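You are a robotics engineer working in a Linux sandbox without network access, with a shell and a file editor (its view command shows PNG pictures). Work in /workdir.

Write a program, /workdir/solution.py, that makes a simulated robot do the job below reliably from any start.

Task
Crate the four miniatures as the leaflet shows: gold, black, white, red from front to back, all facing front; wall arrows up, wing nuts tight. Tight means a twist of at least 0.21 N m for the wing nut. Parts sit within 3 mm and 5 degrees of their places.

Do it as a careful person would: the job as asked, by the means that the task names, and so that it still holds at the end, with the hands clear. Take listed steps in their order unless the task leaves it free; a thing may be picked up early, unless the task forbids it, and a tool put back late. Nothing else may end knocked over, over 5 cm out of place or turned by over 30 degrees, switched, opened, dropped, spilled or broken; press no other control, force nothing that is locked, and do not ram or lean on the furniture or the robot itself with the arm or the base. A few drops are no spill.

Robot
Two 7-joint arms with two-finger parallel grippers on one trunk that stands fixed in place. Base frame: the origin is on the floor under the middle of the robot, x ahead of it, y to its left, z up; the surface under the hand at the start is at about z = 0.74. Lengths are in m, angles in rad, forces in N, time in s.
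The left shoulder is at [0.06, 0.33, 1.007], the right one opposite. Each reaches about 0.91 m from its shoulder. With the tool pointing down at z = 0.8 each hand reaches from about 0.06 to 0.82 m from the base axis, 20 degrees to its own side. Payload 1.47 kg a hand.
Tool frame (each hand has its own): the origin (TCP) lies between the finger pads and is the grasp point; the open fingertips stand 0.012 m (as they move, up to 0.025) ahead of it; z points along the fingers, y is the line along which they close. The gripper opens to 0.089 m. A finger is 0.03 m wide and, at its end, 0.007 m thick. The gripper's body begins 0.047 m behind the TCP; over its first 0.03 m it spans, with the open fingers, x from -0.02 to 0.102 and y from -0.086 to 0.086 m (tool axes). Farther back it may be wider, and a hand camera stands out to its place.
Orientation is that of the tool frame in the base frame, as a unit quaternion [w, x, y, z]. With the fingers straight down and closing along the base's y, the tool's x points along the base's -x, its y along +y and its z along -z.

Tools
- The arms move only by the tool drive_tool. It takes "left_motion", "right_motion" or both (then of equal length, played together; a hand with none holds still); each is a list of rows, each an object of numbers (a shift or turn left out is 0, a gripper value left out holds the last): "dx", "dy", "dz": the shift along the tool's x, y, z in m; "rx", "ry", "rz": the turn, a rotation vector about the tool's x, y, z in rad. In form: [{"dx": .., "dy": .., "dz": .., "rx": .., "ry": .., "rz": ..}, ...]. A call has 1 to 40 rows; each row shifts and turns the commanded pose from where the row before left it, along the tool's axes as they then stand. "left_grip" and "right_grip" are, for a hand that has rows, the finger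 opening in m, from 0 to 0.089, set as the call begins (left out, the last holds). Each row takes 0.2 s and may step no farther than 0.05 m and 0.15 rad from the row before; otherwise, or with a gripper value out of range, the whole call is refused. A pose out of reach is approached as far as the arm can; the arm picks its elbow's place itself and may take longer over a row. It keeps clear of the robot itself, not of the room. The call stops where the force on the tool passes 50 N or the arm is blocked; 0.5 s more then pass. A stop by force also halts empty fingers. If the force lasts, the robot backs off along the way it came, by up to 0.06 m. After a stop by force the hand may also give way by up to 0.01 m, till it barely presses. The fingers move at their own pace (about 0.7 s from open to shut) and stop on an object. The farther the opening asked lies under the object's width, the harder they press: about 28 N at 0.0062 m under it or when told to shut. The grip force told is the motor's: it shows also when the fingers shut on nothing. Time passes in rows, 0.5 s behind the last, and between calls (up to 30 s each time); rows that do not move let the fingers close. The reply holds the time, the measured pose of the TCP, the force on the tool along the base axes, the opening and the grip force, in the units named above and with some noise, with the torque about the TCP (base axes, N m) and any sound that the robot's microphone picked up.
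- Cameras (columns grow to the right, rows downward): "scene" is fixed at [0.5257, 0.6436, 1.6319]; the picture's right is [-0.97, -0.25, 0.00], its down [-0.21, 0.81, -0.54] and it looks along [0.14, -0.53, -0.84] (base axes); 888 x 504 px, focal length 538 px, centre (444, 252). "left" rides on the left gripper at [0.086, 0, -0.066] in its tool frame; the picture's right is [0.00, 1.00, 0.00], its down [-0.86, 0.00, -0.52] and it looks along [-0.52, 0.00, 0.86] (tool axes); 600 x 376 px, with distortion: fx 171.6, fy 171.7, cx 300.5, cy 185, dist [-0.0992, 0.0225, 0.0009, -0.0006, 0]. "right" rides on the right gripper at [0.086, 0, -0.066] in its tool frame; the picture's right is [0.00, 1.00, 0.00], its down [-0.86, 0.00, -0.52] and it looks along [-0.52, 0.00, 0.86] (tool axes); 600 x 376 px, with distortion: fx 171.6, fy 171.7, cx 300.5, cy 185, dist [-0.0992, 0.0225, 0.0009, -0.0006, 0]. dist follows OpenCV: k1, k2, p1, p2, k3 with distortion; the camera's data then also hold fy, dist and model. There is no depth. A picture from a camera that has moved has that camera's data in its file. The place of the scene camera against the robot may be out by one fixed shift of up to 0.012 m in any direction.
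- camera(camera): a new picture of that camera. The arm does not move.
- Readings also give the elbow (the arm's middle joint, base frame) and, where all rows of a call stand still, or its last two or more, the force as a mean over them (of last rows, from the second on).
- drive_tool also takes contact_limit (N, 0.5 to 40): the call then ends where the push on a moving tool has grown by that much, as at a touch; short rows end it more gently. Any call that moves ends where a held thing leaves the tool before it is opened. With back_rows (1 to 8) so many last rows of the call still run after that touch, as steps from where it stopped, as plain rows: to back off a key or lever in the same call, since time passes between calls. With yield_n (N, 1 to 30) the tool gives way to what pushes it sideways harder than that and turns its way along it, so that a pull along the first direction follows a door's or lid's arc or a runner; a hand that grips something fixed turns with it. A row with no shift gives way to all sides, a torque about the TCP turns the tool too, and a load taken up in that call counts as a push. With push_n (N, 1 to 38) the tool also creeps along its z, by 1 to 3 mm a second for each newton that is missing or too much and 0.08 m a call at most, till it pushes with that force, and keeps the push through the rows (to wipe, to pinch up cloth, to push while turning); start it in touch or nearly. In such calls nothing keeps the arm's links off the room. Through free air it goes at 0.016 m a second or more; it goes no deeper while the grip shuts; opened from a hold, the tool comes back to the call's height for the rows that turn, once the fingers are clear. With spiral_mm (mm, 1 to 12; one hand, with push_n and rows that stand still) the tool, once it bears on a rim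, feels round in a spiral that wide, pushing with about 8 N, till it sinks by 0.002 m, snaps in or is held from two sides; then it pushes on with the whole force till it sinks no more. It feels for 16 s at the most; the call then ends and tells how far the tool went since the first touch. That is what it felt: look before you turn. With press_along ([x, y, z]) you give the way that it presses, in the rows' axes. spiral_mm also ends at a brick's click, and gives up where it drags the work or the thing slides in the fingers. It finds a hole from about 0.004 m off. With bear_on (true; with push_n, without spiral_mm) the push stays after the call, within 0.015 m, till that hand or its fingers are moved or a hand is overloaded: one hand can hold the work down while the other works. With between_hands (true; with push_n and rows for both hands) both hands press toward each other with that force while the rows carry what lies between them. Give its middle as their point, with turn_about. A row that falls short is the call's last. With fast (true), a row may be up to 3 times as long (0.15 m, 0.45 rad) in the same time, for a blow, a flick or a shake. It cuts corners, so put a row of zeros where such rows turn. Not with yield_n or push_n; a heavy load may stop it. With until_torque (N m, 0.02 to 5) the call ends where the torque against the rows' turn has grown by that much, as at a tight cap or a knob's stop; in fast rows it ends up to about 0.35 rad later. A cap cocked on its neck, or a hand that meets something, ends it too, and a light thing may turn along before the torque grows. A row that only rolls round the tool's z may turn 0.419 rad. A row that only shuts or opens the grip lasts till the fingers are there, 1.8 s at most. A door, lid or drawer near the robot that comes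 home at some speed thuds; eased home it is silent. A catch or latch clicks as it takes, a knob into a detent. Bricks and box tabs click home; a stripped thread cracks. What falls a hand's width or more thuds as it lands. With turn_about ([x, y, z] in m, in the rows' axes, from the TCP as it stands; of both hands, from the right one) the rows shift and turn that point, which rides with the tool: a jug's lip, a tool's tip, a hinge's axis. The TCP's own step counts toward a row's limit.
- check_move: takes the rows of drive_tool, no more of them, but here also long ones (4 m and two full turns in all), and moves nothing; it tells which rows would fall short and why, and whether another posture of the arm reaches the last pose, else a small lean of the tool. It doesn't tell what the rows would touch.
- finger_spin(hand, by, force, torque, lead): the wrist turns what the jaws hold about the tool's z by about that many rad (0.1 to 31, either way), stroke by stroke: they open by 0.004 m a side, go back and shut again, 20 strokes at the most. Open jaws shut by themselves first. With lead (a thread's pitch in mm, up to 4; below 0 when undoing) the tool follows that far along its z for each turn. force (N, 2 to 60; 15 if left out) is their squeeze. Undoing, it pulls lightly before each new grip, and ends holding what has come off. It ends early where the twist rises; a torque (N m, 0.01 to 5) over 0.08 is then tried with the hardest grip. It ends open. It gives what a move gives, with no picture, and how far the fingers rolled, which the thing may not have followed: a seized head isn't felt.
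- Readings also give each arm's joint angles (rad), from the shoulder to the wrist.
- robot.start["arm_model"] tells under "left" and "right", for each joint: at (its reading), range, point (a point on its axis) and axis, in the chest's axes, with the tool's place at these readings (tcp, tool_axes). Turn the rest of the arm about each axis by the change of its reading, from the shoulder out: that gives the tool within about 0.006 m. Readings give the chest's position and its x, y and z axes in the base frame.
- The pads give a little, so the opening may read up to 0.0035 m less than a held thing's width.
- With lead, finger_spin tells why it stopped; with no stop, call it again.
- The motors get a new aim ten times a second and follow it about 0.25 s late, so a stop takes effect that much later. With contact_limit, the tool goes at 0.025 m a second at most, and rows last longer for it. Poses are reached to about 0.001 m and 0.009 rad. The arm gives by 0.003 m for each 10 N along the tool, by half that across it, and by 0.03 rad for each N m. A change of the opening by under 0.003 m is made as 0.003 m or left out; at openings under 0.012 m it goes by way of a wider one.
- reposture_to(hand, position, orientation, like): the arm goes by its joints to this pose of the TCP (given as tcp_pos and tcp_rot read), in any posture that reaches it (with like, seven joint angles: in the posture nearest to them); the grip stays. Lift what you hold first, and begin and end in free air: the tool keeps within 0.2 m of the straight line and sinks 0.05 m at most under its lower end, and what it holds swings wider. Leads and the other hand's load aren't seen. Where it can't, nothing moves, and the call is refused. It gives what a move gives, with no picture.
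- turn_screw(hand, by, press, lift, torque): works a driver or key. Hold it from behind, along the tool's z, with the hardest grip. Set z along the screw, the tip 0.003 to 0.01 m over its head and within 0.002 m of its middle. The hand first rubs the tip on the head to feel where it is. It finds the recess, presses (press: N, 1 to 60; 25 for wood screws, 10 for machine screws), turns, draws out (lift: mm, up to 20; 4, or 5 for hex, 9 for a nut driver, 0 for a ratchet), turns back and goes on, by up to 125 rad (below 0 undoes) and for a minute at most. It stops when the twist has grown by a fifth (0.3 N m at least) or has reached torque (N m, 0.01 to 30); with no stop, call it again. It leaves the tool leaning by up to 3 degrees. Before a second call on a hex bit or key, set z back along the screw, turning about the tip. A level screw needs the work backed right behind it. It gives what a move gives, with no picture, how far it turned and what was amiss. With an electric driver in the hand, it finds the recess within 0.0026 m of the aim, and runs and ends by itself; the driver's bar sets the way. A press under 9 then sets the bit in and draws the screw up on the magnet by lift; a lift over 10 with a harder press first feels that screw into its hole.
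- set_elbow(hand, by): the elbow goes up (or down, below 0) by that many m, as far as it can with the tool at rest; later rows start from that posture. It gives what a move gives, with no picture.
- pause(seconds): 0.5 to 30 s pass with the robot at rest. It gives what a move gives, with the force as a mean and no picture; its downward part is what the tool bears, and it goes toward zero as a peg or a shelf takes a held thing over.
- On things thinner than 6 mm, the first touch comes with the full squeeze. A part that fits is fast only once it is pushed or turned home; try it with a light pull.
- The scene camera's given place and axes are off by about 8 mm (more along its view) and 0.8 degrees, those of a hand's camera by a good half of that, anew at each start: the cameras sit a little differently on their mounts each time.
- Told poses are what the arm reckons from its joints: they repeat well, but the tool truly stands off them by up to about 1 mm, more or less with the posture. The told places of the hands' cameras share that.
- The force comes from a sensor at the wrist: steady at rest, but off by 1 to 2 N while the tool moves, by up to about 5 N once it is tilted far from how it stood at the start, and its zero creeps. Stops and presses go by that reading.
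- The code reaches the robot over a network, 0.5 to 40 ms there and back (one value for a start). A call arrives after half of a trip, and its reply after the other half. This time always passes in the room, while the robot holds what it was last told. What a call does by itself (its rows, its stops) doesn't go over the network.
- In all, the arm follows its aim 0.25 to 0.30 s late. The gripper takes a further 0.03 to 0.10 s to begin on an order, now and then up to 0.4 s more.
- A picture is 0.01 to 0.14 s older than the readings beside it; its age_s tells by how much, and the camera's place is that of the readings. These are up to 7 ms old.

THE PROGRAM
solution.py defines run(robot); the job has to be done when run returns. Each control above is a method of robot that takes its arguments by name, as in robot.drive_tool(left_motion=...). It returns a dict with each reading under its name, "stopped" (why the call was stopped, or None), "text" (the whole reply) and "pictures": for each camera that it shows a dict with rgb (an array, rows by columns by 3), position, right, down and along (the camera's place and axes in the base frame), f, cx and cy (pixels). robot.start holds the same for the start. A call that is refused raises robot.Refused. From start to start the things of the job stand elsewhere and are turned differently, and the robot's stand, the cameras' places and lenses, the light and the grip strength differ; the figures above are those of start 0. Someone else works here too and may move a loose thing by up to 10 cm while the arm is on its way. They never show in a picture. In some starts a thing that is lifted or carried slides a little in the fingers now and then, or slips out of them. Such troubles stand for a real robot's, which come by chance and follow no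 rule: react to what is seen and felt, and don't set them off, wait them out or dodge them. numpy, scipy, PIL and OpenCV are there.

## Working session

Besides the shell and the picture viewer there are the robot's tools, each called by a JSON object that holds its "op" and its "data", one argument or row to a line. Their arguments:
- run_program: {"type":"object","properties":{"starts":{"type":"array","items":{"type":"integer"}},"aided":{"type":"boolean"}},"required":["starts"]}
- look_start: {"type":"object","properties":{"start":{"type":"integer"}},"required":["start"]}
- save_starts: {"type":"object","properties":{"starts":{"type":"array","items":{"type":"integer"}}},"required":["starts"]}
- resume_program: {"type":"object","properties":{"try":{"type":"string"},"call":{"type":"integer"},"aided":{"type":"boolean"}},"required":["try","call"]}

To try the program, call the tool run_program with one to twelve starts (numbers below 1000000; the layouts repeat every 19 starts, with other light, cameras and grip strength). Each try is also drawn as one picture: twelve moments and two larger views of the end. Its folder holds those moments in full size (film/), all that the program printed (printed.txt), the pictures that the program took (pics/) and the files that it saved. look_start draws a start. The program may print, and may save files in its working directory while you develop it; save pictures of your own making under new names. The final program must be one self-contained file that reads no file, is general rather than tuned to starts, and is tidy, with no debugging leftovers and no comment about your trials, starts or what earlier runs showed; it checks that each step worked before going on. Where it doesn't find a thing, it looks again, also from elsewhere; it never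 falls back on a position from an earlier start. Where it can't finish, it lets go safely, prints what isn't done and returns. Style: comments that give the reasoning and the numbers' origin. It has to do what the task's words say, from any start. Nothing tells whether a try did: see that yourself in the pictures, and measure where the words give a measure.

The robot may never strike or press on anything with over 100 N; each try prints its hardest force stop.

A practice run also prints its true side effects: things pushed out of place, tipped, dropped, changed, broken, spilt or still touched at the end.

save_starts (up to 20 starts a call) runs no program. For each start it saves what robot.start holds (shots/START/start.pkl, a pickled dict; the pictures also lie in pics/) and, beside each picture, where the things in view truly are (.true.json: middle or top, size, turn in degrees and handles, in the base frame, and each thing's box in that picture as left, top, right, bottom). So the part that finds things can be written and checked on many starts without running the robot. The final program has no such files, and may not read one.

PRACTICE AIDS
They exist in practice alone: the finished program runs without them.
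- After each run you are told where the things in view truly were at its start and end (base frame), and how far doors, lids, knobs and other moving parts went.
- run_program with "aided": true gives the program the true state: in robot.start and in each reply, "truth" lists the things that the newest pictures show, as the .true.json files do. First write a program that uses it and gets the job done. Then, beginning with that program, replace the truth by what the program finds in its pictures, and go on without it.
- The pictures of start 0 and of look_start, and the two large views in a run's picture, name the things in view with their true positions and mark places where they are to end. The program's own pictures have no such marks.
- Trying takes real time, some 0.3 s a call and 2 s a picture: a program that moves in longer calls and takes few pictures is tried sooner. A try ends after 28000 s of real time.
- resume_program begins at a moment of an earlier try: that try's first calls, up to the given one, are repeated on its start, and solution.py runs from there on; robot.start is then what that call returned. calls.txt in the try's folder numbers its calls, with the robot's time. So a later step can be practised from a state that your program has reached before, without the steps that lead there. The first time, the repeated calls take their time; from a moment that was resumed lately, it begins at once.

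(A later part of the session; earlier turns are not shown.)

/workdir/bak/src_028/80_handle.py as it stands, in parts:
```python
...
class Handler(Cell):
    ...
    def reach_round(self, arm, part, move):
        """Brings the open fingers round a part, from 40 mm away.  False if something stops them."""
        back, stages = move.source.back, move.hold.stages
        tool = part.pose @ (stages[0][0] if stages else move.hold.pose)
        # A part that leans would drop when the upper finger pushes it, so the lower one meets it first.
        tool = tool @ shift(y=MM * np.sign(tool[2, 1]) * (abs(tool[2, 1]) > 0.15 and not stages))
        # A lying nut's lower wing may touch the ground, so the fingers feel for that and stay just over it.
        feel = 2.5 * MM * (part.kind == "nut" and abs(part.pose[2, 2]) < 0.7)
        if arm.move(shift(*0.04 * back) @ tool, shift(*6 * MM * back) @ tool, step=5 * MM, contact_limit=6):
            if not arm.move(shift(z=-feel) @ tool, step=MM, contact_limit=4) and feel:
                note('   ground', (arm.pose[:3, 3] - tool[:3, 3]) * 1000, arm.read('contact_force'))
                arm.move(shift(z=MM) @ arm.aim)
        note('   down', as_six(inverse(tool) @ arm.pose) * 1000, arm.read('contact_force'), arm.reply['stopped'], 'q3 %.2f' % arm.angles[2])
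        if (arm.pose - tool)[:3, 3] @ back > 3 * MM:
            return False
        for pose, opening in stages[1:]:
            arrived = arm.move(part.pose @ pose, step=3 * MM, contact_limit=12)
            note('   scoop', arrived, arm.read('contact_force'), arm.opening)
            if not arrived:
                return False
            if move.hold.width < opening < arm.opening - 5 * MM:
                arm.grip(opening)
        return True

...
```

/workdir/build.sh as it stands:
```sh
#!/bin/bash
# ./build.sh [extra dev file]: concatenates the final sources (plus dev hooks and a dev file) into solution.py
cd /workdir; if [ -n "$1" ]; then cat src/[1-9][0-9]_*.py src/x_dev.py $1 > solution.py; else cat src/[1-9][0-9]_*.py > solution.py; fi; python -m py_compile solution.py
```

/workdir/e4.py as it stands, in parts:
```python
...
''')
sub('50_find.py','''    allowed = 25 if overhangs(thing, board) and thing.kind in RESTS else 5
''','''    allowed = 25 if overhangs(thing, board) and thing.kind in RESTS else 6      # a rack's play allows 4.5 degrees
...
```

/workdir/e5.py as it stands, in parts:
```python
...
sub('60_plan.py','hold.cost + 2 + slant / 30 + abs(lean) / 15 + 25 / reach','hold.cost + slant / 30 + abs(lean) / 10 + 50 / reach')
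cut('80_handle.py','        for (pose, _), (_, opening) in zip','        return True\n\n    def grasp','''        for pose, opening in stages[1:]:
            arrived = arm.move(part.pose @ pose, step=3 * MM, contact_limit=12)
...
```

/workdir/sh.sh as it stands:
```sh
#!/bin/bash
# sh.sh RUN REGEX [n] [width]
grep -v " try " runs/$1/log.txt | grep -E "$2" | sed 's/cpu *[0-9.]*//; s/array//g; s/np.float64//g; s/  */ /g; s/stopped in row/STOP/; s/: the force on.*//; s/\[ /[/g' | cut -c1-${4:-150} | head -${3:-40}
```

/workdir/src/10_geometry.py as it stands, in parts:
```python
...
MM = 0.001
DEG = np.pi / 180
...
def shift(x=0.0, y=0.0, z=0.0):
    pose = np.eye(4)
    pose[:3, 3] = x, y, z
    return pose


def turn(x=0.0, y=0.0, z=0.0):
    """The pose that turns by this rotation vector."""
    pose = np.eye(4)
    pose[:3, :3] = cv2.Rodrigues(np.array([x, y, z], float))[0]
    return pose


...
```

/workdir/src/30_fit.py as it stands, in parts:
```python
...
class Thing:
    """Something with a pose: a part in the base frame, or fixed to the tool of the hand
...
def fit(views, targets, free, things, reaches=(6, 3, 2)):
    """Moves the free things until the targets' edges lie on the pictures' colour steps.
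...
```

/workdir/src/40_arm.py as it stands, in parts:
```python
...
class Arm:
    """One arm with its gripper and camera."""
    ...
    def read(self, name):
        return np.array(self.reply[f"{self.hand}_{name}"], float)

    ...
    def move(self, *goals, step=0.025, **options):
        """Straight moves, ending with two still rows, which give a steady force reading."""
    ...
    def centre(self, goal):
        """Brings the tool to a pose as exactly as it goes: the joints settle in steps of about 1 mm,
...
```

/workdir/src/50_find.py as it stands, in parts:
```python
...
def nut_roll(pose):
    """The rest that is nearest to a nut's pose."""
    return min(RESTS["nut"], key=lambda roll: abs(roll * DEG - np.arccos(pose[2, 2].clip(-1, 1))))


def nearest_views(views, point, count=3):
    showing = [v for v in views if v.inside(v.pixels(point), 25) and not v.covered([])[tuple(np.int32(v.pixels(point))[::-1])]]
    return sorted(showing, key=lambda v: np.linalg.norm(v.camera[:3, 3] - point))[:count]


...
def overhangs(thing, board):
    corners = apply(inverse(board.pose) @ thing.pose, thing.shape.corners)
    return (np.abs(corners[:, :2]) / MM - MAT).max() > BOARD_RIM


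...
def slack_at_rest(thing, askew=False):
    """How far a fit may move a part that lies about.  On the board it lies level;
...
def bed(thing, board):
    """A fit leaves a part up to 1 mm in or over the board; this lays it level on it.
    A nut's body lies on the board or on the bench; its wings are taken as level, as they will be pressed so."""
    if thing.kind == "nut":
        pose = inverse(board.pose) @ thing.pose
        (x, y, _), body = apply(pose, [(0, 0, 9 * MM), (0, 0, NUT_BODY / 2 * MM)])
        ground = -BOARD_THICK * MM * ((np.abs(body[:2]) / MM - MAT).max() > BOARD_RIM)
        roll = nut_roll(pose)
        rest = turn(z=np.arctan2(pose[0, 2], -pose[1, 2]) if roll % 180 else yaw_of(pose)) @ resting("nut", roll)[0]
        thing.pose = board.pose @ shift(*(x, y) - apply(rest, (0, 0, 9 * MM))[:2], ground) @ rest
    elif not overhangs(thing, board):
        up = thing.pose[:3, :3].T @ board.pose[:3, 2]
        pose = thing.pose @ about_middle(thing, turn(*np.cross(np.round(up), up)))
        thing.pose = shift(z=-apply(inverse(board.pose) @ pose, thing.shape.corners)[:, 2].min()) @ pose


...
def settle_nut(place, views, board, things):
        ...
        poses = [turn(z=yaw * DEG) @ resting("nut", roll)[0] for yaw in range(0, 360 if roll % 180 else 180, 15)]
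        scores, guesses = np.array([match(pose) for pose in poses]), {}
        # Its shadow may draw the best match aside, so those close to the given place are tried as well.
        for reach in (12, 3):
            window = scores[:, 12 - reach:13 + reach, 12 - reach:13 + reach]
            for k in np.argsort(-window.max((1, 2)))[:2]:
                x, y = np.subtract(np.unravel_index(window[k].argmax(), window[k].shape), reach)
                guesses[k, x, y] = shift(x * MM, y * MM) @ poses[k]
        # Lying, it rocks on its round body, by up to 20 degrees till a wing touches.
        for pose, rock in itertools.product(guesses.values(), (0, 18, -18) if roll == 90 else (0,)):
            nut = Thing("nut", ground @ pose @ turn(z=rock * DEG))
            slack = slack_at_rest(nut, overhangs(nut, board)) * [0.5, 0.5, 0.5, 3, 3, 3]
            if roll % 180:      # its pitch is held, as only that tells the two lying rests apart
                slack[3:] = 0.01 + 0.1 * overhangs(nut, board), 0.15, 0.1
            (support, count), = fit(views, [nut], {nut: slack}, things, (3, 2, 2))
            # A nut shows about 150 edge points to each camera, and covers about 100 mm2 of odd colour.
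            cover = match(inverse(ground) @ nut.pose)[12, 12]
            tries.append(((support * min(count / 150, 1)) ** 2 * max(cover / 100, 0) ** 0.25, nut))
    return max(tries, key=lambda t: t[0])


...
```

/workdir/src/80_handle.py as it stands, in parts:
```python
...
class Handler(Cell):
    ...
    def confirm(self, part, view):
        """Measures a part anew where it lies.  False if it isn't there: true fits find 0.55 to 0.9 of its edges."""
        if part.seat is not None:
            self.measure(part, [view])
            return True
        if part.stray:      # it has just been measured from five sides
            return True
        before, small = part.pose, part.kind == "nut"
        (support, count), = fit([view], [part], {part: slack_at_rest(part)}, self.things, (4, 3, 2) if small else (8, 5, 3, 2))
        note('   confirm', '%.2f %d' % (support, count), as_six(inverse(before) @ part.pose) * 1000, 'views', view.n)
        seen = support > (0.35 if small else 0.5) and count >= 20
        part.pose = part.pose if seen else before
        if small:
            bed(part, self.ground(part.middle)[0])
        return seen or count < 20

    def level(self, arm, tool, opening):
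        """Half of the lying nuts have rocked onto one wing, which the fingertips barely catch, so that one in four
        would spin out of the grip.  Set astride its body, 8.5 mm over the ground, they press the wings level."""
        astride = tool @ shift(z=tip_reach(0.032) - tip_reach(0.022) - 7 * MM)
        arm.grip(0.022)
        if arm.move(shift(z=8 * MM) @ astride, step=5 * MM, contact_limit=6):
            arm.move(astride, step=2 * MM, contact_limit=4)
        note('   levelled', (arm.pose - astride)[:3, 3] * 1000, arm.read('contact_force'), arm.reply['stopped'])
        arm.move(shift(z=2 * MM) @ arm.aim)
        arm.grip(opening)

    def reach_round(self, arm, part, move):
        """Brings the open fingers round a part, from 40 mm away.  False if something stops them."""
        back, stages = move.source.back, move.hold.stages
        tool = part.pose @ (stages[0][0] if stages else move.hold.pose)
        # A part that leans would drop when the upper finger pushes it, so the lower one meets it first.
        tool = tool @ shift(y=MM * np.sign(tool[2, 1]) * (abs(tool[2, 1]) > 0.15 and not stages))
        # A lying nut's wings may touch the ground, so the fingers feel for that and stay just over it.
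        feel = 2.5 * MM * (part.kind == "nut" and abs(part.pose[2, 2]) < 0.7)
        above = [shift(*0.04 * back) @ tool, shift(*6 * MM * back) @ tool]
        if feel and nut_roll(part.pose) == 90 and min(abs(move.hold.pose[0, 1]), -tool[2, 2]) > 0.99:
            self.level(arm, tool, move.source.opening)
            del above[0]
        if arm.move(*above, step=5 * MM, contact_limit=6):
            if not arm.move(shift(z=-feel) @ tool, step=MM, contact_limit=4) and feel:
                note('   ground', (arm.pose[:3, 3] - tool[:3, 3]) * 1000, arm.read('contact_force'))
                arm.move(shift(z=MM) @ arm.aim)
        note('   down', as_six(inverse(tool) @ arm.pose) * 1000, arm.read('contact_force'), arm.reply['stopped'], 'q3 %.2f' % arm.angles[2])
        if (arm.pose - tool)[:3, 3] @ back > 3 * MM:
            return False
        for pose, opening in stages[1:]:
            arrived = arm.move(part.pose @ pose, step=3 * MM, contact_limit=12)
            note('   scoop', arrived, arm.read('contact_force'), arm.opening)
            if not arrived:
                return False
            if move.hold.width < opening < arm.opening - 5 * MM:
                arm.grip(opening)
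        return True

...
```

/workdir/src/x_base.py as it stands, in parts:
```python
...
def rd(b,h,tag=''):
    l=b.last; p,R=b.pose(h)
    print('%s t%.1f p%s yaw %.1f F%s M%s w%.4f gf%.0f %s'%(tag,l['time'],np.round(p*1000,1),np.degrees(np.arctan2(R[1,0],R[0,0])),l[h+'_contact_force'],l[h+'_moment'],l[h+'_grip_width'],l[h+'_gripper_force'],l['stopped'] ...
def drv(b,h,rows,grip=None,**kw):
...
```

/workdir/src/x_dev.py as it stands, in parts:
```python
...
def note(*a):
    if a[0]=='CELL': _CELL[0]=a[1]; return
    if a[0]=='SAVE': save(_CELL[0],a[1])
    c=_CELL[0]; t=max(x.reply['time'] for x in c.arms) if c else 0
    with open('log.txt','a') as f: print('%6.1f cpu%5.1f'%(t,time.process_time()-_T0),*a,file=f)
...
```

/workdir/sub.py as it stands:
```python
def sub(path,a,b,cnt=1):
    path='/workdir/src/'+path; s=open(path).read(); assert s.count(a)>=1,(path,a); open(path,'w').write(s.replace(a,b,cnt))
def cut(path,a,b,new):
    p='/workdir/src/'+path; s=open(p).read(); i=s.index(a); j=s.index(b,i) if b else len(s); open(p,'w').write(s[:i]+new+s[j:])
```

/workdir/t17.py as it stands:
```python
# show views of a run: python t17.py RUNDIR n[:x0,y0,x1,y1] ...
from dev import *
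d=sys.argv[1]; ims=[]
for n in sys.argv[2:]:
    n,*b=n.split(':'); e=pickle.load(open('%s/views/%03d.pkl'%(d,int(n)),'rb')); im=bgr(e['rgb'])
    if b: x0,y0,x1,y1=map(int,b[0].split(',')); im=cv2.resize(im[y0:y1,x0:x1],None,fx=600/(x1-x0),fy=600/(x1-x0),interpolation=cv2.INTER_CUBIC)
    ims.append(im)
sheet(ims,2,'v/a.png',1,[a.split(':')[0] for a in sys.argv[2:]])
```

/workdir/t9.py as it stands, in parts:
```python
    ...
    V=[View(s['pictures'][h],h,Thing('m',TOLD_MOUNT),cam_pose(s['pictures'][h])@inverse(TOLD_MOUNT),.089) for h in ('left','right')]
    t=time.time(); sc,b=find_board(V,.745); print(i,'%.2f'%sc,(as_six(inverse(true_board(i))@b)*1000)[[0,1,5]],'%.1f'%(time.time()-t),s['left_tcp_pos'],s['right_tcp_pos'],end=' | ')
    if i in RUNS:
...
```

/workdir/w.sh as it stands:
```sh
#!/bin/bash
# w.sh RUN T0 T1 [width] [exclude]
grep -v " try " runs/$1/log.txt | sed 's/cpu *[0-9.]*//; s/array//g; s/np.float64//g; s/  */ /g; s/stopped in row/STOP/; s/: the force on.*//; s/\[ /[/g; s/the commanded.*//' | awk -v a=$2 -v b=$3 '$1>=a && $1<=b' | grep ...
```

```bash
cd /workdir && ./w.sh 033_start85 0 200 150 "crate|stray|SOUGHT|nut 0|SAVE|File|\^" | grep -E "PIC|shut|closer"; n=$(grep PIC runs/033_start85/log.txt | sed -E 's/.*PIC \w+ ([0-9]+).*/\1:220,170,380,270/' | head -8); python t17.py runs/033_start85 $n
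```

```text
 16.4 closer 0.49 [636.72 -371.1 747.23] -> [636.41 -372.48 747.32] x [-0. 1. 0.04] z [0.98 0.01 -0.19] [0, 1, 2]
 31.0 PIC before 4 0.022 0.037 [648.47 -371.47 775.32]
 37.0 PIC before 5 0.0372 0 [647.99 -371.5 766.2 ]
 38.1 PIC after 6 0.0125 [647.98 -371.49 766. ]
 38.1 shut 12.5 [-0.1 0.3 -0.1] 25.5
 38.1 PIC before 7 0.0125 0.037 [647.98 -371.49 766. ]
 54.3 closer 0.44 [575.54 -175.44 755.94] -> [574.87 -173.7 755.21] x [-0.05 0.96 -0.29] z [1. 0.05 -0.02] [8, 9, 10]
 67.7 PIC before 12 0.0217 0.046 [586.8 -173.34 783.5 ]
 72.8 PIC before 13 0.0456 0 [586.7 -173.2 772.09]
 74.0 PIC after 14 0.0312 [586.95 -172.14 773.73]
 74.0 shut 31.2 [-0.4 1.5 2.8] 26.6
 91.0 PIC before 15 0.0312 0.046 [567.06 -185.24 777.07]
```

View /workdir/v/a.png

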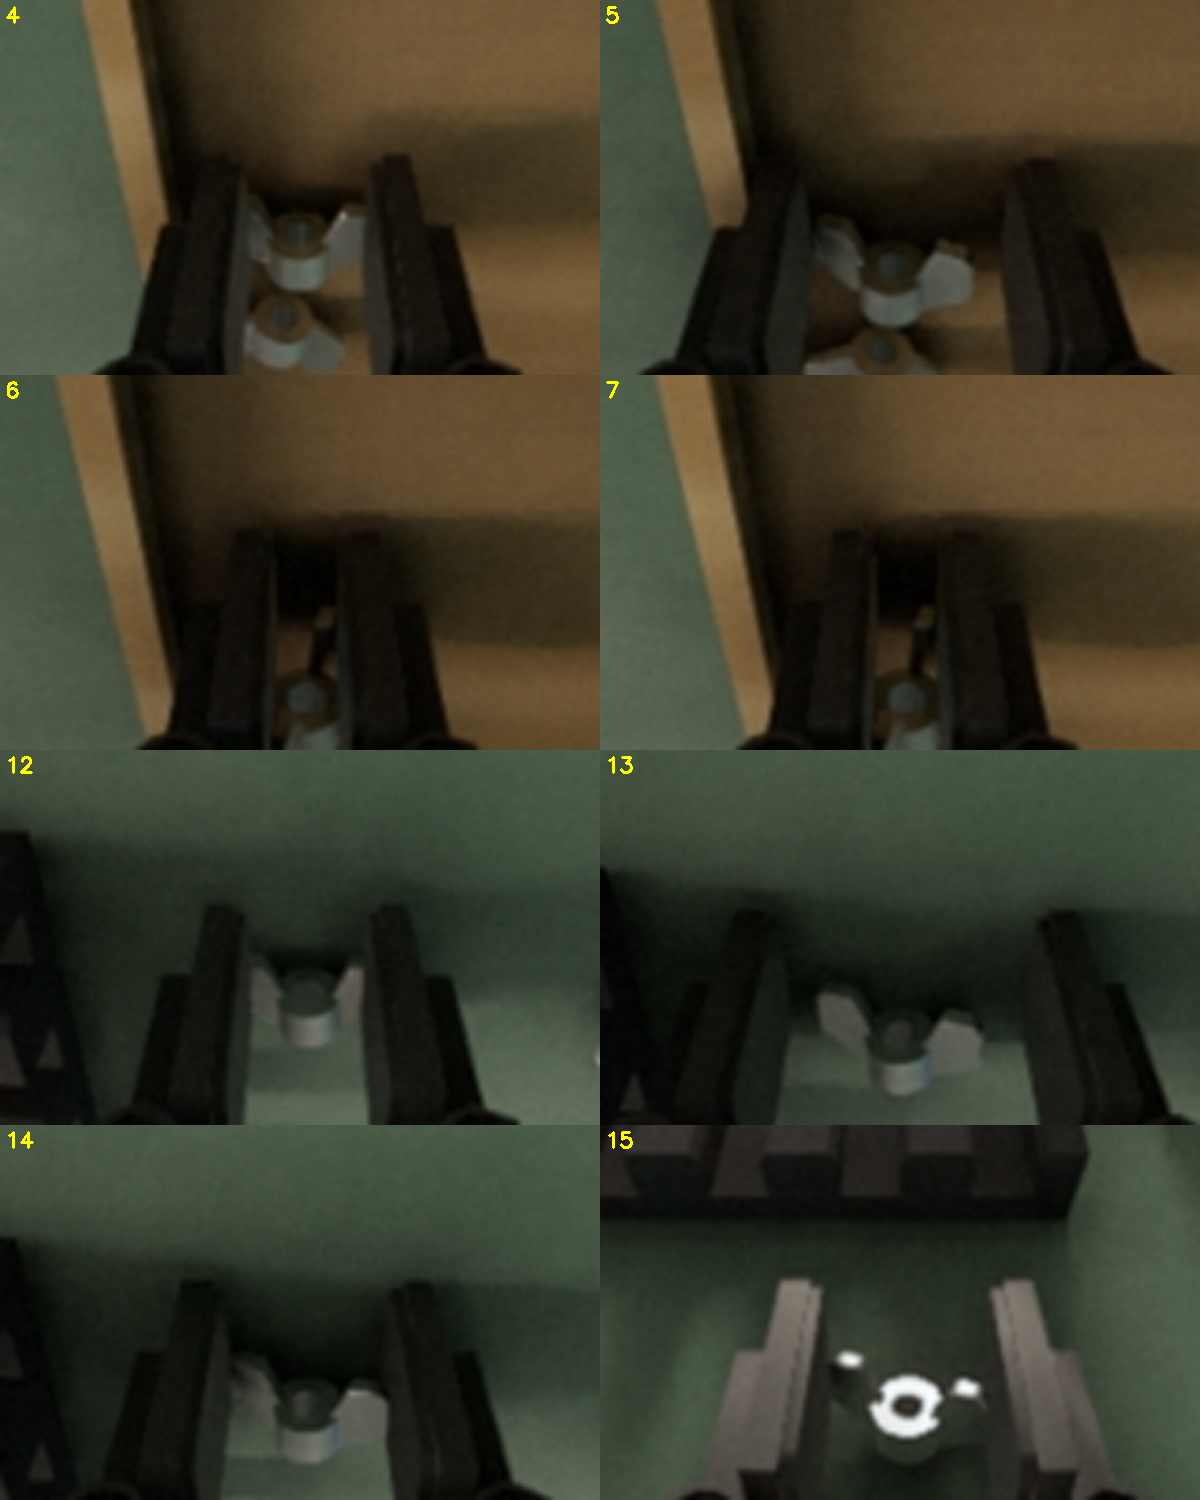

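```bash
cd /workdir && python - <<'EOF'
from sub import *
cut('80_handle.py','    def level(self','    def reach_round(self','')
sub('80_handle.py','''        above = [shift(*0.04 * back) @ tool, shift(*6 * MM * back) @ tool]
        if feel and nut_roll(part.pose) == 90 and min(abs(move.hold.pose[0, 1]), -tool[2, 2]) > 0.99:
            self.level(arm, tool, move.source.opening)
            del above[0]
        if arm.move(*above, step=5 * MM, contact_limit=6):
''','''        if arm.move(shift(*0.04 * back) @ tool, shift(*6 * MM * back) @ tool, step=5 * MM, contact_limit=6):
            if feel:        # pushed aside by the first finger, it would swivel out of the grip
                tool = arm.centre(shift(z=6 * MM) @ tool) @ tool
''')
sub('50_find.py','''A nut's body lies on the board or on the bench; its wings are taken as level, as they will be pressed so.''','''A nut's body lies on the board or on the bench; if it has rocked onto a wing, level jaws still take it.''')
sub('50_find.py','''0.01 + 0.1 * overhangs(nut, board), 0.15, 0.1''','''0.02, 0.15, 0.1''')
sub('50_find.py','''        # Lying, it rocks on its round body, by up to 20 degrees till a wing touches.
        for pose, rock in itertools.product(guesses.values(), (0, 18, -18) if roll == 90 else (0,)):
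            nut = Thing("nut", ground @ pose @ turn(z=rock * DEG))
''','''        for pose in itertools.chain(*map(rockings, guesses.values())):
            nut = Thing("nut", ground @ pose)
''')
sub('50_find.py','''def nearest_views(''','''def rockings(pose):
    """Lying flat, a nut rocks on its round body, mostly till a wing touches at 18 degrees."""
    return [pose @ turn(z=rock * DEG) for rock in ((0, 18, -18) if nut_roll(pose) == 90 else (0,))]


def nearest_views(''')
cut('80_handle.py','''        before, small = part.pose, part.kind == "nut"''','''        note('   confirm\'''','''        before, small, tries = part.pose, part.kind == "nut", []
        for part.pose in rockings(before) if small else [before]:
            tries += [(*fit([view], [part], {part: slack_at_rest(part)}, self.things, (4, 3, 2) if small else (8, 5, 3, 2))[0], part.pose)]
        support, count, part.pose = max(tries, key=lambda t: t[0])
''')
s=open('/workdir/src/x_dev.py').read()
s+='''
_arrive=Arm.arrive
def _a(self,reply,goal):
    if reply['stopped'] and np.linalg.norm(reply[self.hand+'_contact_force'])>-1 and ('50 N' in reply['stopped'] or 'blocked' in reply['stopped']):
        note('HARD',self.hand,reply['stopped'][:150],reply[self.hand+'_tcp_pos'],[f.name for f in traceback.extract_stack()[-6:-1]])
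    return _arrive(self,reply,goal)
Arm.arrive=_a
'''
open('/workdir/src/x_dev.py','w').write(s)
EOF
grep -h "stopped" runs/03[12]*/log.txt | sed -E 's/.*(stopped[^;]*).*/\1/; s/[0-9.]+/N/g' | cut -c1-120 | sort | uniq -c; grep -vE "reposture_to$|camera$|drive_tool$" runs/032_start79/calls.txt | head -5; ./w.sh 032_start79 0 700 200 | grep -E "down|lowered|stop|ground" | cut -c1-120 | head -30
```

```text
      2 stopped (right hand): the held thing left the tool
      1 stopped in row N (right hand): the force on the tool changed by as much as was asked
 34.1 down [-0.41 -0.04 1.7 -0.36 1.97 2.64] [0.1 0.2 -0.2] None q3 -0.04
 86.9 down [0.3 0.37 2.16 0. 0. 0.57] [-0.3 -0.2 -0.2] None q3 -0.04
 107.3 lowered [0.96 -0.3 -0.07] [-0.3 0. -0.3] q3 0.03
 150.5 down [-0.75 -0.74 2.21 -2.63 -1.05 4.83] [0. 0. 0.1] None q3 0.02
 235.0 down [-0.11 -0.08 2.53 -1.49 1.33 0.57] [0. -0.2 0.1] None q3 -0.00
 256.9 lowered [0.37 0.55 0.1 ] [0.1 0.2 -0.1] q3 0.00
 304.6 down [-0.42 -0.2 2.23 2. 4. -1.25] [0.1 0.2 0. ] None q3 -0.05
 362.4 down [0.52 -0.14 2.47 -0.45 3.97 1.26] [0.3 0.1 -0.1] None q3 0.01
 386.2 lowered [1.17 -0.08 0.16] [-0.3 0. -0.1] q3 0.02
 428.8 down [0.37 -0.7 2.2 1.07 -2.62 0.93] [0. 0.5 -0.3] None q3 0.02
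 489.1 ground [0.14 0.78 -1.48] [0.3 -0.2 0.2]
 490.3 down [-0. -0.58 0.48 -3.92 2.15 0.06] [-0.1 0. -0.2] None q3 -0.00
 569.3 down [0.38 -0.12 1.09 -0.01 2.83 3.3 ] [0. -0.1 0. ] None q3 -0.02
 622.3 down [0.33 -0.25 0.76 -0.09 -2. -2.88] [0.4 0. 0.4] None q3 0.04
```

```bash
cd /workdir && ./build.sh src/x15.py && rm -rf bak/src_034 && cp -r src bak/src_034 && cat src/x15.py
```

```text
_run=run
def run(robot):
    try: _run(robot)
    except Exception: note(traceback.format_exc()); save(_CELL[0],'end')
```

{"op": "run_program", "data": {
  "starts": [93,94,95,96,97,98,99,100,101,102]
}}

```text
start 93: the program ran to its end; ended at 2473 s after 1325 calls; force stops 0; side effects: none; picture: runs/034_start93/film.png
truly, at the start (base frame, m): gold framed miniature middle [0.567, 0.22, 0.794], turned -90.0 degrees; crate wall middle [0.647, 0.385, 0.805], turned -90.0 degrees; black framed miniature middle [0.407, 0.22, 0.794], turned -90.0 degrees; crate wall middle [0.567, 0.385, 0.805], turned -90.0 degrees; white framed miniature middle [0.647, 0.22, 0.794], turned -90.0 degrees; crate wall middle [0.487, 0.385, 0.805], turned -90.0 degrees; red framed miniature middle [0.487, 0.22, 0.794], turned -90.0 degrees; crate wall middle [0.407, 0.385, 0.805], turned -90.0 degrees; black foam comb middle [0.442, -0.1, 0.762], turned -90.0 degrees; blue foam comb middle [0.607, -0.1, 0.761], turned -90.0 degrees; lid batten middle [0.449, 0.035, 0.755], turned 0.0 degrees; black foam comb middle [0.356, -0.262, 0.761], turned -21.0 degrees; blue foam comb middle [0.562, -0.197, 0.761], turned -54.0 degrees; lid batten middle [0.397, 0.035, 0.755], turned 0.0 degrees; crate lid middle [0.581, -0.411, 0.762], turned 113.0 degrees; wing nut middle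 [0.427, -0.22, 0.758], turned 0.0 degrees
truly, at the end (base frame, m): crate wall middle [0.585, 0.112, 0.827], turned 180.0 degrees; crate wall middle [0.585, -0.041, 0.827], turned 180.0 degrees; crate wall middle [0.509, 0.036, 0.827], turned -90.0 degrees; lid batten middle [0.586, -0.044, 0.895], turned -90.0 degrees; lid batten middle [0.586, 0.115, 0.895], turned 90.0 degrees; crate lid middle [0.586, 0.036, 0.897], turned 90.0 degrees; wing nut middle [0.504, -0.044, 0.91], turned 51.0 degrees; wing nut middle [0.505, 0.117, 0.91], turned -129.0 degrees; wing nut middle [0.666, 0.116, 0.91], turned 61.0 degrees; wing nut middle [0.665, -0.045, 0.91], turned 49.0 degrees
The crate is packed and shut.

start 94: the program ran to its end; ended at 2424 s after 1298 calls; force stops 0; side effects: none; picture: runs/034_start94/film.png
truly, at the start (base frame, m): gold framed miniature middle [0.617, 0.27, 0.794], turned -90.0 degrees; crate wall middle [0.697, 0.435, 0.805], turned -90.0 degrees; black framed miniature middle [0.457, 0.27, 0.794], turned -90.0 degrees; crate wall middle [0.617, 0.435, 0.805], turned -90.0 degrees; white framed miniature middle [0.697, 0.27, 0.794], turned -90.0 degrees; crate wall middle [0.537, 0.435, 0.805], turned -90.0 degrees; red framed miniature middle [0.537, 0.27, 0.794], turned -90.0 degrees; crate wall middle [0.457, 0.435, 0.805], turned -90.0 degrees; black foam comb middle [0.492, -0.05, 0.762], turned -90.0 degrees; blue foam comb middle [0.657, -0.05, 0.761], turned -90.0 degrees; lid batten middle [0.499, 0.085, 0.755], turned 0.0 degrees; black foam comb middle [0.492, -0.108, 0.762], turned -90.0 degrees; blue foam comb middle [0.692, -0.118, 0.761], turned -92.0 degrees; lid batten middle [0.403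, 0.165, 0.753], turned -170.0 degrees; crate lid middle [0.711, -0.309, 0.763], turned -110.0 degrees; wing nut middle [0.478, -0.203, 0.755], turned 69.0 degrees
truly, at the end (base frame, m): crate wall middle [0.637, 0.162, 0.827], turned 180.0 degrees; crate wall middle [0.637, 0.009, 0.827], turned 180.0 degrees; crate wall middle [0.56, 0.086, 0.827], turned -90.0 degrees; lid batten middle [0.636, 0.165, 0.895], turned -90.0 degrees; lid batten middle [0.637, 0.006, 0.895], turned 90.0 degrees; crate lid middle [0.637, 0.087, 0.897], turned -90.0 degrees; wing nut middle [0.718, 0.005, 0.91], turned 54.0 degrees; wing nut middle [0.718, 0.166, 0.91], turned 55.0 degrees; wing nut middle [0.557, 0.166, 0.91], turned -38.0 degrees; wing nut middle [0.557, 0.005, 0.91], turned 51.0 degrees
The crate is packed and shut.

start 95: the program ran to its end; ended at 1736 s after 948 calls; force stops 0; side effects: none; picture: runs/034_start95/film.png
truly, at the start (base frame, m): gold framed miniature middle [0.617, 0.22, 0.794], turned -90.0 degrees; crate wall middle [0.697, 0.385, 0.805], turned -90.0 degrees; black framed miniature middle [0.457, 0.22, 0.794], turned -90.0 degrees; crate wall middle [0.617, 0.385, 0.805], turned -90.0 degrees; white framed miniature middle [0.697, 0.22, 0.794], turned -90.0 degrees; crate wall middle [0.537, 0.385, 0.805], turned -90.0 degrees; red framed miniature middle [0.537, 0.22, 0.794], turned -90.0 degrees; crate wall middle [0.457, 0.385, 0.805], turned -90.0 degrees; black foam comb middle [0.492, -0.1, 0.762], turned -90.0 degrees; blue foam comb middle [0.657, -0.1, 0.761], turned -90.0 degrees; lid batten middle [0.499, 0.035, 0.755], turned 0.0 degrees; black foam comb middle [0.428, -0.275, 0.762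], turned -7.0 degrees; blue foam comb middle [0.657, -0.158, 0.761], turned -90.0 degrees; lid batten middle [0.408, 0.026, 0.754], turned 14.0 degrees; crate lid middle [0.656, -0.368, 0.763], turned 90.0 degrees; wing nut middle [0.599, -0.244, 0.756], turned 169.0 degrees
truly, at the end (base frame, m): crate wall middle [0.582, 0.117, 0.827], turned -179.0 degrees; crate wall middle [0.586, -0.037, 0.827], turned -179.0 degrees; crate wall middle [0.66, 0.041, 0.827], turned -89.0 degrees; crate wall middle [0.508, 0.038, 0.827], turned -89.0 degrees; lid batten middle [0.582, 0.119, 0.895], turned 91.0 degrees; lid batten middle [0.586, -0.04, 0.895], turned -89.0 degrees; crate lid middle [0.585, 0.04, 0.897], turned 91.0 degrees; wing nut middle [0.601, -0.245, 0.755], turned 169.0 degrees; wing nut middle [0.662, 0.122, 0.916], turned 89.0 degrees; wing nut middle [0.505, -0.043, 0.91], turned 55.0 degrees; wing nut middle [0.496, -0.318, 0.755], turned -89.0 degrees
Stopped: the fingers don't go round the nut.  Not done: 2 x nut, 1 x nut to be tightened.

start 96: the program ran to its end; ended at 2481 s after 1293 calls; force stops 1, the hardest at 50 N; side effects: none; picture: runs/034_start96/film.png
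truly, at the start (base frame, m): gold framed miniature middle [0.567, 0.27, 0.794], turned -90.0 degrees; crate wall middle [0.647, 0.435, 0.805], turned -90.0 degrees; black framed miniature middle [0.407, 0.27, 0.794], turned -90.0 degrees; crate wall middle [0.567, 0.435, 0.805], turned -90.0 degrees; white framed miniature middle [0.647, 0.27, 0.794], turned -90.0 degrees; crate wall middle [0.487, 0.435, 0.805], turned -90.0 degrees; red framed miniature middle [0.487, 0.27, 0.794], turned -90.0 degrees; crate wall middle [0.407, 0.435, 0.805], turned -90.0 degrees; black foam comb middle [0.442, -0.05, 0.762], turned -90.0 degrees; blue foam comb middle [0.607, -0.05, 0.761], turned -90.0 degrees; lid batten middle [0.449, 0.085, 0.755], turned 0.0 degrees; black foam comb middle [0.344, -0.225, 0.753], turned -1.0 degrees; blue foam comb middle [0.607, -0.108, 0.761], turned -90.0 degrees; lid batten middle [0.397, 0.085, 0.755], turned 0.0 degrees; crate lid middle [0.656, -0.276, 0.763], turned -94.0 degrees; wing nut middle [0.512, -0.158, 0.756], turned 74.0 degrees
truly, at the end (base frame, m): crate wall middle [0.584, 0.163, 0.827], turned 180.0 degrees; crate wall middle [0.583, 0.01, 0.827], turned 180.0 degrees; lid batten middle [0.585, 0.007, 0.895], turned -90.0 degrees; lid batten middle [0.584, 0.166, 0.895], turned 90.0 degrees; crate lid middle [0.585, 0.087, 0.897], turned -90.0 degrees; wing nut middle [0.503, 0.006, 0.91], turned -35.0 degrees; wing nut middle [0.664, 0.006, 0.91], turned 49.0 degrees; wing nut middle [0.504, 0.167, 0.91], turned 53.0 degrees; wing nut middle [0.665, 0.167, 0.91], turned 55.0 degrees; crating job board middle [0.527, 0.085, 0.754], turned -90.0 degrees; crate base middle [0.584, 0.087, 0.831], turned -90.0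 degrees
The crate is packed and shut.

start 97: the program ran to its end; ended at 867 s after 427 calls; force stops 0; side effects: none; picture: runs/034_start97/film.png
truly, at the start (base frame, m): gold framed miniature middle [0.517, 0.17, 0.794], turned -90.0 degrees; crate wall middle [0.597, 0.335, 0.805], turned -90.0 degrees; black framed miniature middle [0.357, 0.17, 0.794], turned -90.0 degrees; crate wall middle [0.517, 0.335, 0.805], turned -90.0 degrees; white framed miniature middle [0.597, 0.17, 0.794], turned -90.0 degrees; crate wall middle [0.437, 0.335, 0.805], turned -90.0 degrees; red framed miniature middle [0.437, 0.17, 0.794], turned -90.0 degrees; crate wall middle [0.357, 0.335, 0.805], turned -90.0 degrees; black foam comb middle [0.392, -0.15, 0.762], turned -90.0 degrees; blue foam comb middle [0.557, -0.15, 0.761], turned -90.0 degrees; lid batten middle [0.399, -0.015, 0.755], turned 0.0 degrees; black foam comb middle [0.295, -0.313, 0.753], turned 2.0 degrees; blue foam comb middle [0.537, -0.228, 0.761], turned -81.0 degrees; lid batten middle [0.319, 0.022, 0.755], turned 6.0 degrees; crate lid middle [0.613, -0.395, 0.763], turned 41.0 degrees; wing nut middle [0.425, -0.5, 0.747], turned 120.0 degrees
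truly, at the end (base frame, m): gold framed miniature middle [0.487, -0.014, 0.826], turned -90.0 degrees; crate wall middle [0.597, 0.335, 0.805], turned -90.0 degrees; black framed miniature middle [0.519, -0.015, 0.826], turned -90.0 degrees; crate wall middle [0.517, 0.335, 0.805], turned -90.0 degrees; white framed miniature middle [0.551, -0.014, 0.826], turned -90.0 degrees; crate wall middle [0.437, 0.335, 0.805], turned -90.0 degrees; red framed miniature middle [0.583, -0.015, 0.826], turned -90.0 degrees; crate wall middle [0.458, -0.015, 0.827], turned -90.0 degrees; black foam comb middle [0.535, 0.026, 0.784], turned -90.0 degrees; blue foam comb middle [0.535, 0.026, 0.869], turned -90.0 degrees; lid batten middle [0.399, -0.015, 0.755], turned 0.0 degrees; black foam comb middle [0.535, -0.054, 0.784], turned 90.0 degrees; blue foam comb middle [0.536, -0.055, 0.869], turned -90.0 degrees; lid batten middle [0.319, 0.022, 0.755], turned 6.0 degrees; crate lid middle [0.613, -0.395, 0.763], turned 41.0 degrees; wing nut middle [0.425, -0.5, 0.747], turned 120.0 degrees
Stopped: the wall is not where it should be.  Not done: 3 x wall, 1 x lid, 2 x batten, 4 x nut.

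start 98: the program ran to its end; ended at 1338 s after 616 calls; force stops 0; side effects: none; picture: runs/034_start98/film.png
truly, at the start (base frame, m): gold framed miniature middle [0.467, 0.17, 0.794], turned -90.0 degrees; crate wall middle [0.547, 0.335, 0.805], turned -90.0 degrees; black framed miniature middle [0.307, 0.17, 0.794], turned -90.0 degrees; crate wall middle [0.467, 0.335, 0.805], turned -90.0 degrees; white framed miniature middle [0.547, 0.17, 0.794], turned -90.0 degrees; crate wall middle [0.387, 0.335, 0.805], turned -90.0 degrees; red framed miniature middle [0.387, 0.17, 0.794], turned -90.0 degrees; crate wall middle [0.307, 0.335, 0.805], turned -90.0 degrees; black foam comb middle [0.342, -0.15, 0.762], turned -90.0 degrees; blue foam comb middle [0.507, -0.15, 0.761], turned -90.0 degrees; lid batten middle [0.349, -0.015, 0.755], turned 0.0 degrees; black foam comb middle [0.265, -0.362, 0.762], turned -166.0 degrees; blue foam comb middle [0.507, -0.208, 0.761], turned -90.0 degrees; lid batten middle [0.297, -0.015, 0.755], turned 0.0 degrees; crate lid middle [0.487, -0.345, 0.763], turned -90.0 degrees; wing nut middle [0.431, -0.471, 0.747], turned -83.0 degrees
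truly, at the end (base frame, m): gold framed miniature middle [0.438, -0.015, 0.826], turned -91.0 degrees; crate wall middle [0.566, 0.131, 0.765], turned 178.0 degrees; black framed miniature middle [0.47, -0.015, 0.826], turned -91.0 degrees; crate wall middle [0.486, -0.092, 0.827], turned -180.0 degrees; white framed miniature middle [0.502, -0.015, 0.826], turned -91.0 degrees; crate wall middle [0.562, -0.015, 0.827], turned -90.0 degrees; red framed miniature middle [0.534, -0.015, 0.826], turned -91.0 degrees; crate wall middle [0.409, -0.015, 0.827], turned -90.0 degrees; black foam comb middle [0.486, 0.025, 0.784], turned -90.0 degrees; blue foam comb middle [0.486, 0.026, 0.869], turned -90.0 degrees; lid batten middle [0.349, -0.015, 0.755], turned 0.0 degrees; black foam comb middle [0.485, -0.055, 0.784], turned -90.0 degrees; blue foam comb middle [0.486, -0.054, 0.869], turned -90.0 degrees; lid batten middle [0.308, -0.116, 0.755], turned 0.0 degrees; crate lid middle [0.467, -0.245, 0.763], turned -90.0 degrees; wing nut middle [0.448, -0.385, 0.755], turned -90.0 degrees
Stopped: no wall can be brought to its place.  Not done: 1 x wall, 1 x lid, 2 x batten, 4 x nut.

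start 99: the program ran to its end; ended at 2559 s after 1342 calls; force stops 0; side effects: none; picture: runs/034_start99/film.png
truly, at the start (base frame, m): gold framed miniature middle [0.567, 0.27, 0.794], turned -90.0 degrees; crate wall middle [0.647, 0.435, 0.805], turned -90.0 degrees; black framed miniature middle [0.407, 0.27, 0.794], turned -90.0 degrees; crate wall middle [0.567, 0.435, 0.805], turned -90.0 degrees; white framed miniature middle [0.647, 0.27, 0.794], turned -90.0 degrees; crate wall middle [0.487, 0.435, 0.805], turned -90.0 degrees; red framed miniature middle [0.487, 0.27, 0.794], turned -90.0 degrees; crate wall middle [0.407, 0.435, 0.805], turned -90.0 degrees; black foam comb middle [0.442, -0.05, 0.762], turned -90.0 degrees; blue foam comb middle [0.607, -0.05, 0.761], turned -90.0 degrees; lid batten middle [0.449, 0.085, 0.755], turned 0.0 degrees; black foam comb middle [0.375, -0.251, 0.762], turned -27.0 degrees; blue foam comb middle [0.607, -0.108, 0.761], turned -90.0 degrees; lid batten middle [0.397, 0.085, 0.755], turned 0.0 degrees; crate lid middle [0.645, -0.261, 0.763], turned 12.0 degrees; wing nut middle [0.51, -0.165, 0.755], turned -162.0 degrees
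truly, at the end (base frame, m): crate wall middle [0.586, 0.008, 0.827], turned -180.0 degrees; crate wall middle [0.509, 0.085, 0.827], turned -90.0 degrees; lid batten middle [0.587, 0.006, 0.895], turned -90.0 degrees; lid batten middle [0.584, 0.165, 0.895], turned 90.0 degrees; crate lid middle [0.587, 0.086, 0.897], turned 90.0 degrees; wing nut middle [0.665, 0.166, 0.91], turned 145.0 degrees; wing nut middle [0.505, 0.004, 0.91], turned 52.0 degrees; wing nut middle [0.666, 0.005, 0.91], turned -129.0 degrees; wing nut middle [0.504, 0.165, 0.91], turned 51.0 degrees; crating job board middle [0.527, 0.085, 0.754], turned -90.0 degrees; crate base middle [0.585, 0.085, 0.831], turned -90.0 degrees
The crate is packed and shut.

start 100: the program ran to its end; ended at 297 s after 127 calls; force stops 0; side effects: none; picture: runs/034_start100/film.png
truly, at the start (base frame, m): gold framed miniature middle [0.467, 0.27, 0.794], turned -90.0 degrees; crate wall middle [0.547, 0.435, 0.805], turned -90.0 degrees; black framed miniature middle [0.307, 0.27, 0.794], turned -90.0 degrees; crate wall middle [0.467, 0.435, 0.805], turned -90.0 degrees; white framed miniature middle [0.547, 0.27, 0.794], turned -90.0 degrees; crate wall middle [0.387, 0.435, 0.805], turned -90.0 degrees; red framed miniature middle [0.387, 0.27, 0.794], turned -90.0 degrees; crate wall middle [0.307, 0.435, 0.805], turned -90.0 degrees; black foam comb middle [0.356, 0.002, 0.762], turned 11.0 degrees; blue foam comb middle [0.507, -0.05, 0.761], turned -90.0 degrees; lid batten middle [0.344, 0.193, 0.755], turned -2.0 degrees; black foam comb middle [0.245, -0.308, 0.759], turned 165.0 degrees; blue foam comb middle [0.583, -0.114, 0.761], turned -113.0 degrees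; lid batten middle [0.297, 0.085, 0.755], turned 0.0 degrees; crate lid middle [0.48, -0.302, 0.763], turned 125.0 degrees; wing nut middle [0.327, -0.17, 0.758], turned 0.0 degrees
truly, at the end (base frame, m): gold framed miniature middle [0.467, 0.27, 0.794], turned -90.0 degrees; crate wall middle [0.547, 0.435, 0.805], turned -90.0 degrees; black framed miniature middle [0.307, 0.27, 0.794], turned -90.0 degrees; crate wall middle [0.467, 0.435, 0.805], turned -90.0 degrees; white framed miniature middle [0.547, 0.27, 0.794], turned -90.0 degrees; crate wall middle [0.387, 0.435, 0.805], turned -90.0 degrees; red framed miniature middle [0.387, 0.27, 0.794], turned -90.0 degrees; crate wall middle [0.307, 0.435, 0.805], turned -90.0 degrees; black foam comb middle [0.486, 0.125, 0.784], turned -90.0 degrees; blue foam comb middle [0.507, -0.05, 0.761], turned -90.0 degrees; lid batten middle [0.344, 0.193, 0.755], turned -2.0 degrees; black foam comb middle [0.245, -0.308, 0.759], turned 165.0 degrees; blue foam comb middle [0.583, -0.114, 0.761], turned -113.0 degrees; lid batten middle [0.297, 0.085, 0.755], turned 0.0 degrees; crate lid middle [0.48, -0.302, 0.763], turned 125.0 degrees; wing nut middle [0.327, -0.17, 0.758], turned 0.0 degrees
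Stopped: no black comb can be brought to its place.  Not done: 1 x black comb, 4 x miniature, 2 x blue comb, 4 x wall, 1 x lid, 2 x batten, 4 x nut.

start 101: the program ran to its end; ended at 1615 s after 987 calls; force stops 0; side effects: none; picture: runs/034_start101/film.png
truly, at the start (base frame, m): gold framed miniature middle [0.517, 0.27, 0.794], turned -90.0 degrees; crate wall middle [0.597, 0.435, 0.805], turned -90.0 degrees; black framed miniature middle [0.357, 0.27, 0.794], turned -90.0 degrees; crate wall middle [0.517, 0.435, 0.805], turned -90.0 degrees; white framed miniature middle [0.597, 0.27, 0.794], turned -90.0 degrees; crate wall middle [0.437, 0.435, 0.805], turned -90.0 degrees; red framed miniature middle [0.437, 0.27, 0.794], turned -90.0 degrees; crate wall middle [0.357, 0.435, 0.805], turned -90.0 degrees; black foam comb middle [0.392, -0.05, 0.762], turned -90.0 degrees; blue foam comb middle [0.557, -0.05, 0.761], turned -90.0 degrees; lid batten middle [0.399, 0.085, 0.755], turned 0.0 degrees; black foam comb middle [0.305, -0.177, 0.76], turned 12.0 degrees; blue foam comb middle [0.606, -0.146, 0.761], turned 81.0 degrees; lid batten middle [0.347, 0.085, 0.755], turned 0.0 degrees; crate lid middle [0.53, -0.335, 0.763], turned 105.0 degrees; wing nut middle [0.374, -0.283, 0.756], turned 78.0 degrees
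truly, at the end (base frame, m): gold framed miniature middle [0.517, 0.27, 0.794], turned -90.0 degrees; crate wall middle [0.597, 0.435, 0.805], turned -90.0 degrees; black framed miniature middle [0.357, 0.27, 0.794], turned -90.0 degrees; crate wall middle [0.517, 0.435, 0.805], turned -90.0 degrees; white framed miniature middle [0.597, 0.27, 0.794], turned -90.0 degrees; crate wall middle [0.437, 0.435, 0.805], turned -90.0 degrees; red framed miniature middle [0.437, 0.27, 0.794], turned -90.0 degrees; crate wall middle [0.357, 0.435, 0.805], turned -90.0 degrees; black foam comb middle [0.542, 0.11, 0.784], turned -80.0 degrees; blue foam comb middle [0.557, -0.05, 0.761], turned -90.0 degrees; lid batten middle [0.399, 0.085, 0.755], turned 0.0 degrees; black foam comb middle [0.367, -0.094, 0.762], turned 0.0 degrees; blue foam comb middle [0.606, -0.146, 0.761], turned 81.0 degrees; lid batten middle [0.347, 0.085, 0.755], turned 0.0 degrees; crate lid middle [0.53, -0.335, 0.763], turned 105.0 degrees; wing nut middle [0.375, -0.282, 0.755], turned 78.0 degrees
Stopped: the black comb doesn't go in.  Not done: 1 x black comb, 4 x miniature, 2 x blue comb, 4 x wall, 1 x lid, 2 x batten, 4 x nut.

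start 102: the program ran to its end; ended at 1561 s after 825 calls; force stops 0; side effects: crate nut1 on the floor; picture: runs/034_start102/film.png
truly, at the start (base frame, m): gold framed miniature middle [0.617, 0.22, 0.794], turned -90.0 degrees; crate wall middle [0.697, 0.385, 0.805], turned -90.0 degrees; black framed miniature middle [0.457, 0.22, 0.794], turned -90.0 degrees; crate wall middle [0.617, 0.385, 0.805], turned -90.0 degrees; white framed miniature middle [0.697, 0.22, 0.794], turned -90.0 degrees; crate wall middle [0.537, 0.385, 0.805], turned -90.0 degrees; red framed miniature middle [0.537, 0.22, 0.794], turned -90.0 degrees; crate wall middle [0.457, 0.385, 0.805], turned -90.0 degrees; black foam comb middle [0.492, -0.1, 0.762], turned -90.0 degrees; blue foam comb middle [0.657, -0.1, 0.761], turned -90.0 degrees; lid batten middle [0.499, 0.035, 0.755], turned 0.0 degrees; black foam comb middle [0.492, -0.158, 0.762], turned -90.0 degrees; blue foam comb middle [0.657, -0.158, 0.761], turned -90.0 degrees; lid batten middle [0.447, 0.035, 0.755], turned 0.0 degrees; crate lid middle [0.716, -0.33, 0.763], turned 103.0 degrees; wing nut middle [0.583, -0.402, 0.748], turned -106.0 degrees
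truly, at the end (base frame, m): crate wall middle [0.587, 0.113, 0.827], turned 180.0 degrees; crate wall middle [0.586, -0.04, 0.827], turned 179.0 degrees; crate wall middle [0.511, 0.037, 0.827], turned -91.0 degrees; lid batten middle [0.586, -0.043, 0.895], turned -90.0 degrees; lid batten middle [0.587, 0.117, 0.895], turned -91.0 degrees; crate lid middle [0.587, 0.037, 0.897], turned 89.0 degrees; wing nut middle [0.583, -0.403, 0.747], turned -107.0 degrees; wing nut middle [0.506, -0.043, 0.91], turned 55.0 degrees; wing nut middle [0.488, -0.406, 0.747], turned -19.0 degrees
Stopped: a nut can't be found.  Not done: 3 x nut.
```

```bash
cd /workdir; for s in 93 94 95 96 97 98 99 100 101 102; do echo == $s; ./sh.sh 034_start$s "TROUBLE|HARD|NO ASIDE|NO RACK|go failed|REFUSED|fork blocked" 7 130 | sed 's/None.*//; s/stopped (.*//'; done
```

```text
== 93
 809.2 TROUBLE the wall has left the fingers STOP 8 (left hand): the held thing left the tool; the commanded pose is now the measu
1756.5 TROUBLE the nut has left the fingers STOP 40 (right hand): the held thing left the tool; the commanded pose is now the meas
1816.5 TROUBLE the nut is not where it should be 
1898.3 TROUBLE the nut has left the fingers STOP 26 (right hand): the held thing left the tool; the commanded pose is now the meas
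1953.5 TROUBLE the nut is not where it should be 
== 94
 332.3 TROUBLE the miniature has left the fingers STOP 7 (left hand): the held thing left the tool; the commanded pose is now the 
1871.1 TROUBLE the nut has left the fingers STOP 11 (right hand): the held thing left the tool; the commanded pose is now the meas
== 95
1555.5 fork blocked [0.9 -0.68 41.57] [0.6 0.2 1.1] 0
1559.0 fork blocked [-1.1 0.62 50.67] [0. 0.8 1.2] 0.5
1562.8 fork blocked [0.3 -0.58 50.07] [0.4 0.1 -0.2] -0.5
1566.8 fork blocked [-0.4 0.12 50.77] [0.3 0.8 1.2] 1.0
1570.9 fork blocked [0.4 0.72 50.67] [0.4 0.3 0.8] -1.0
1575.5 fork blocked [-0.7 -0.18 50.47] [0.3 0.5 1.6] 1.5
1575.5 TROUBLE the fingers don't go round the nut STOP 3 (left hand)
== 96
2054.2 HARD right STOP 1 (right hand)
2058.4 TROUBLE the nut is not where it should be 
2176.1 TROUBLE the nut is not where it should be 
== 97
 683.1 TROUBLE the wall is not where it should be 
 717.0 TROUBLE the wall is not where it should be 
 753.7 TROUBLE the wall is not where it should be 
 788.8 TROUBLE the wall is not where it should be 
 824.3 TROUBLE the wall is not where it should be 
 859.8 TROUBLE the wall is not where it should be 
== 98
 816.0 TROUBLE the wall has left the fingers 
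 825.3 NO RACK wall 
 926.5 NO RACK wall 
 973.2 NO RACK wall 
1036.1 NO RACK wall 
1036.1 NO ASIDE batten [([349.83, -14.42, 754.19])]
1089.7 NO RACK wall 
== 99
2057.9 TROUBLE the nut is not where it should be 
2179.5 TROUBLE the nut is not where it should be 
2301.2 TROUBLE the nut is not where it should be 
== 100
 289.9 TROUBLE no black comb can be brought to its place 
 289.9 TROUBLE no black comb can be brought to its place 
 289.9 TROUBLE no black comb can be brought to its place 
 289.9 TROUBLE no black comb can be brought to its place 
 289.9 TROUBLE no black comb can be brought to its place 
 289.9 TROUBLE no black comb can be brought to its place 
== 101
 223.4 HARD left STOP 1 (left hand): the arm was blocked (forearm on something outside); the commanded pose is now the measured on
 465.3 TROUBLE the black comb doesn't go in 
 692.7 TROUBLE the black comb doesn't go in 
 907.4 TROUBLE the black comb doesn't go in 
1122.9 TROUBLE the black comb doesn't go in 
1359.3 TROUBLE the black comb doesn't go in 
1578.8 TROUBLE the black comb doesn't go in 
== 102
1441.7 TROUBLE the nut has left the fingers STOP 8 (right hand): the held thing left the tool; the commanded pose is now the measu
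```

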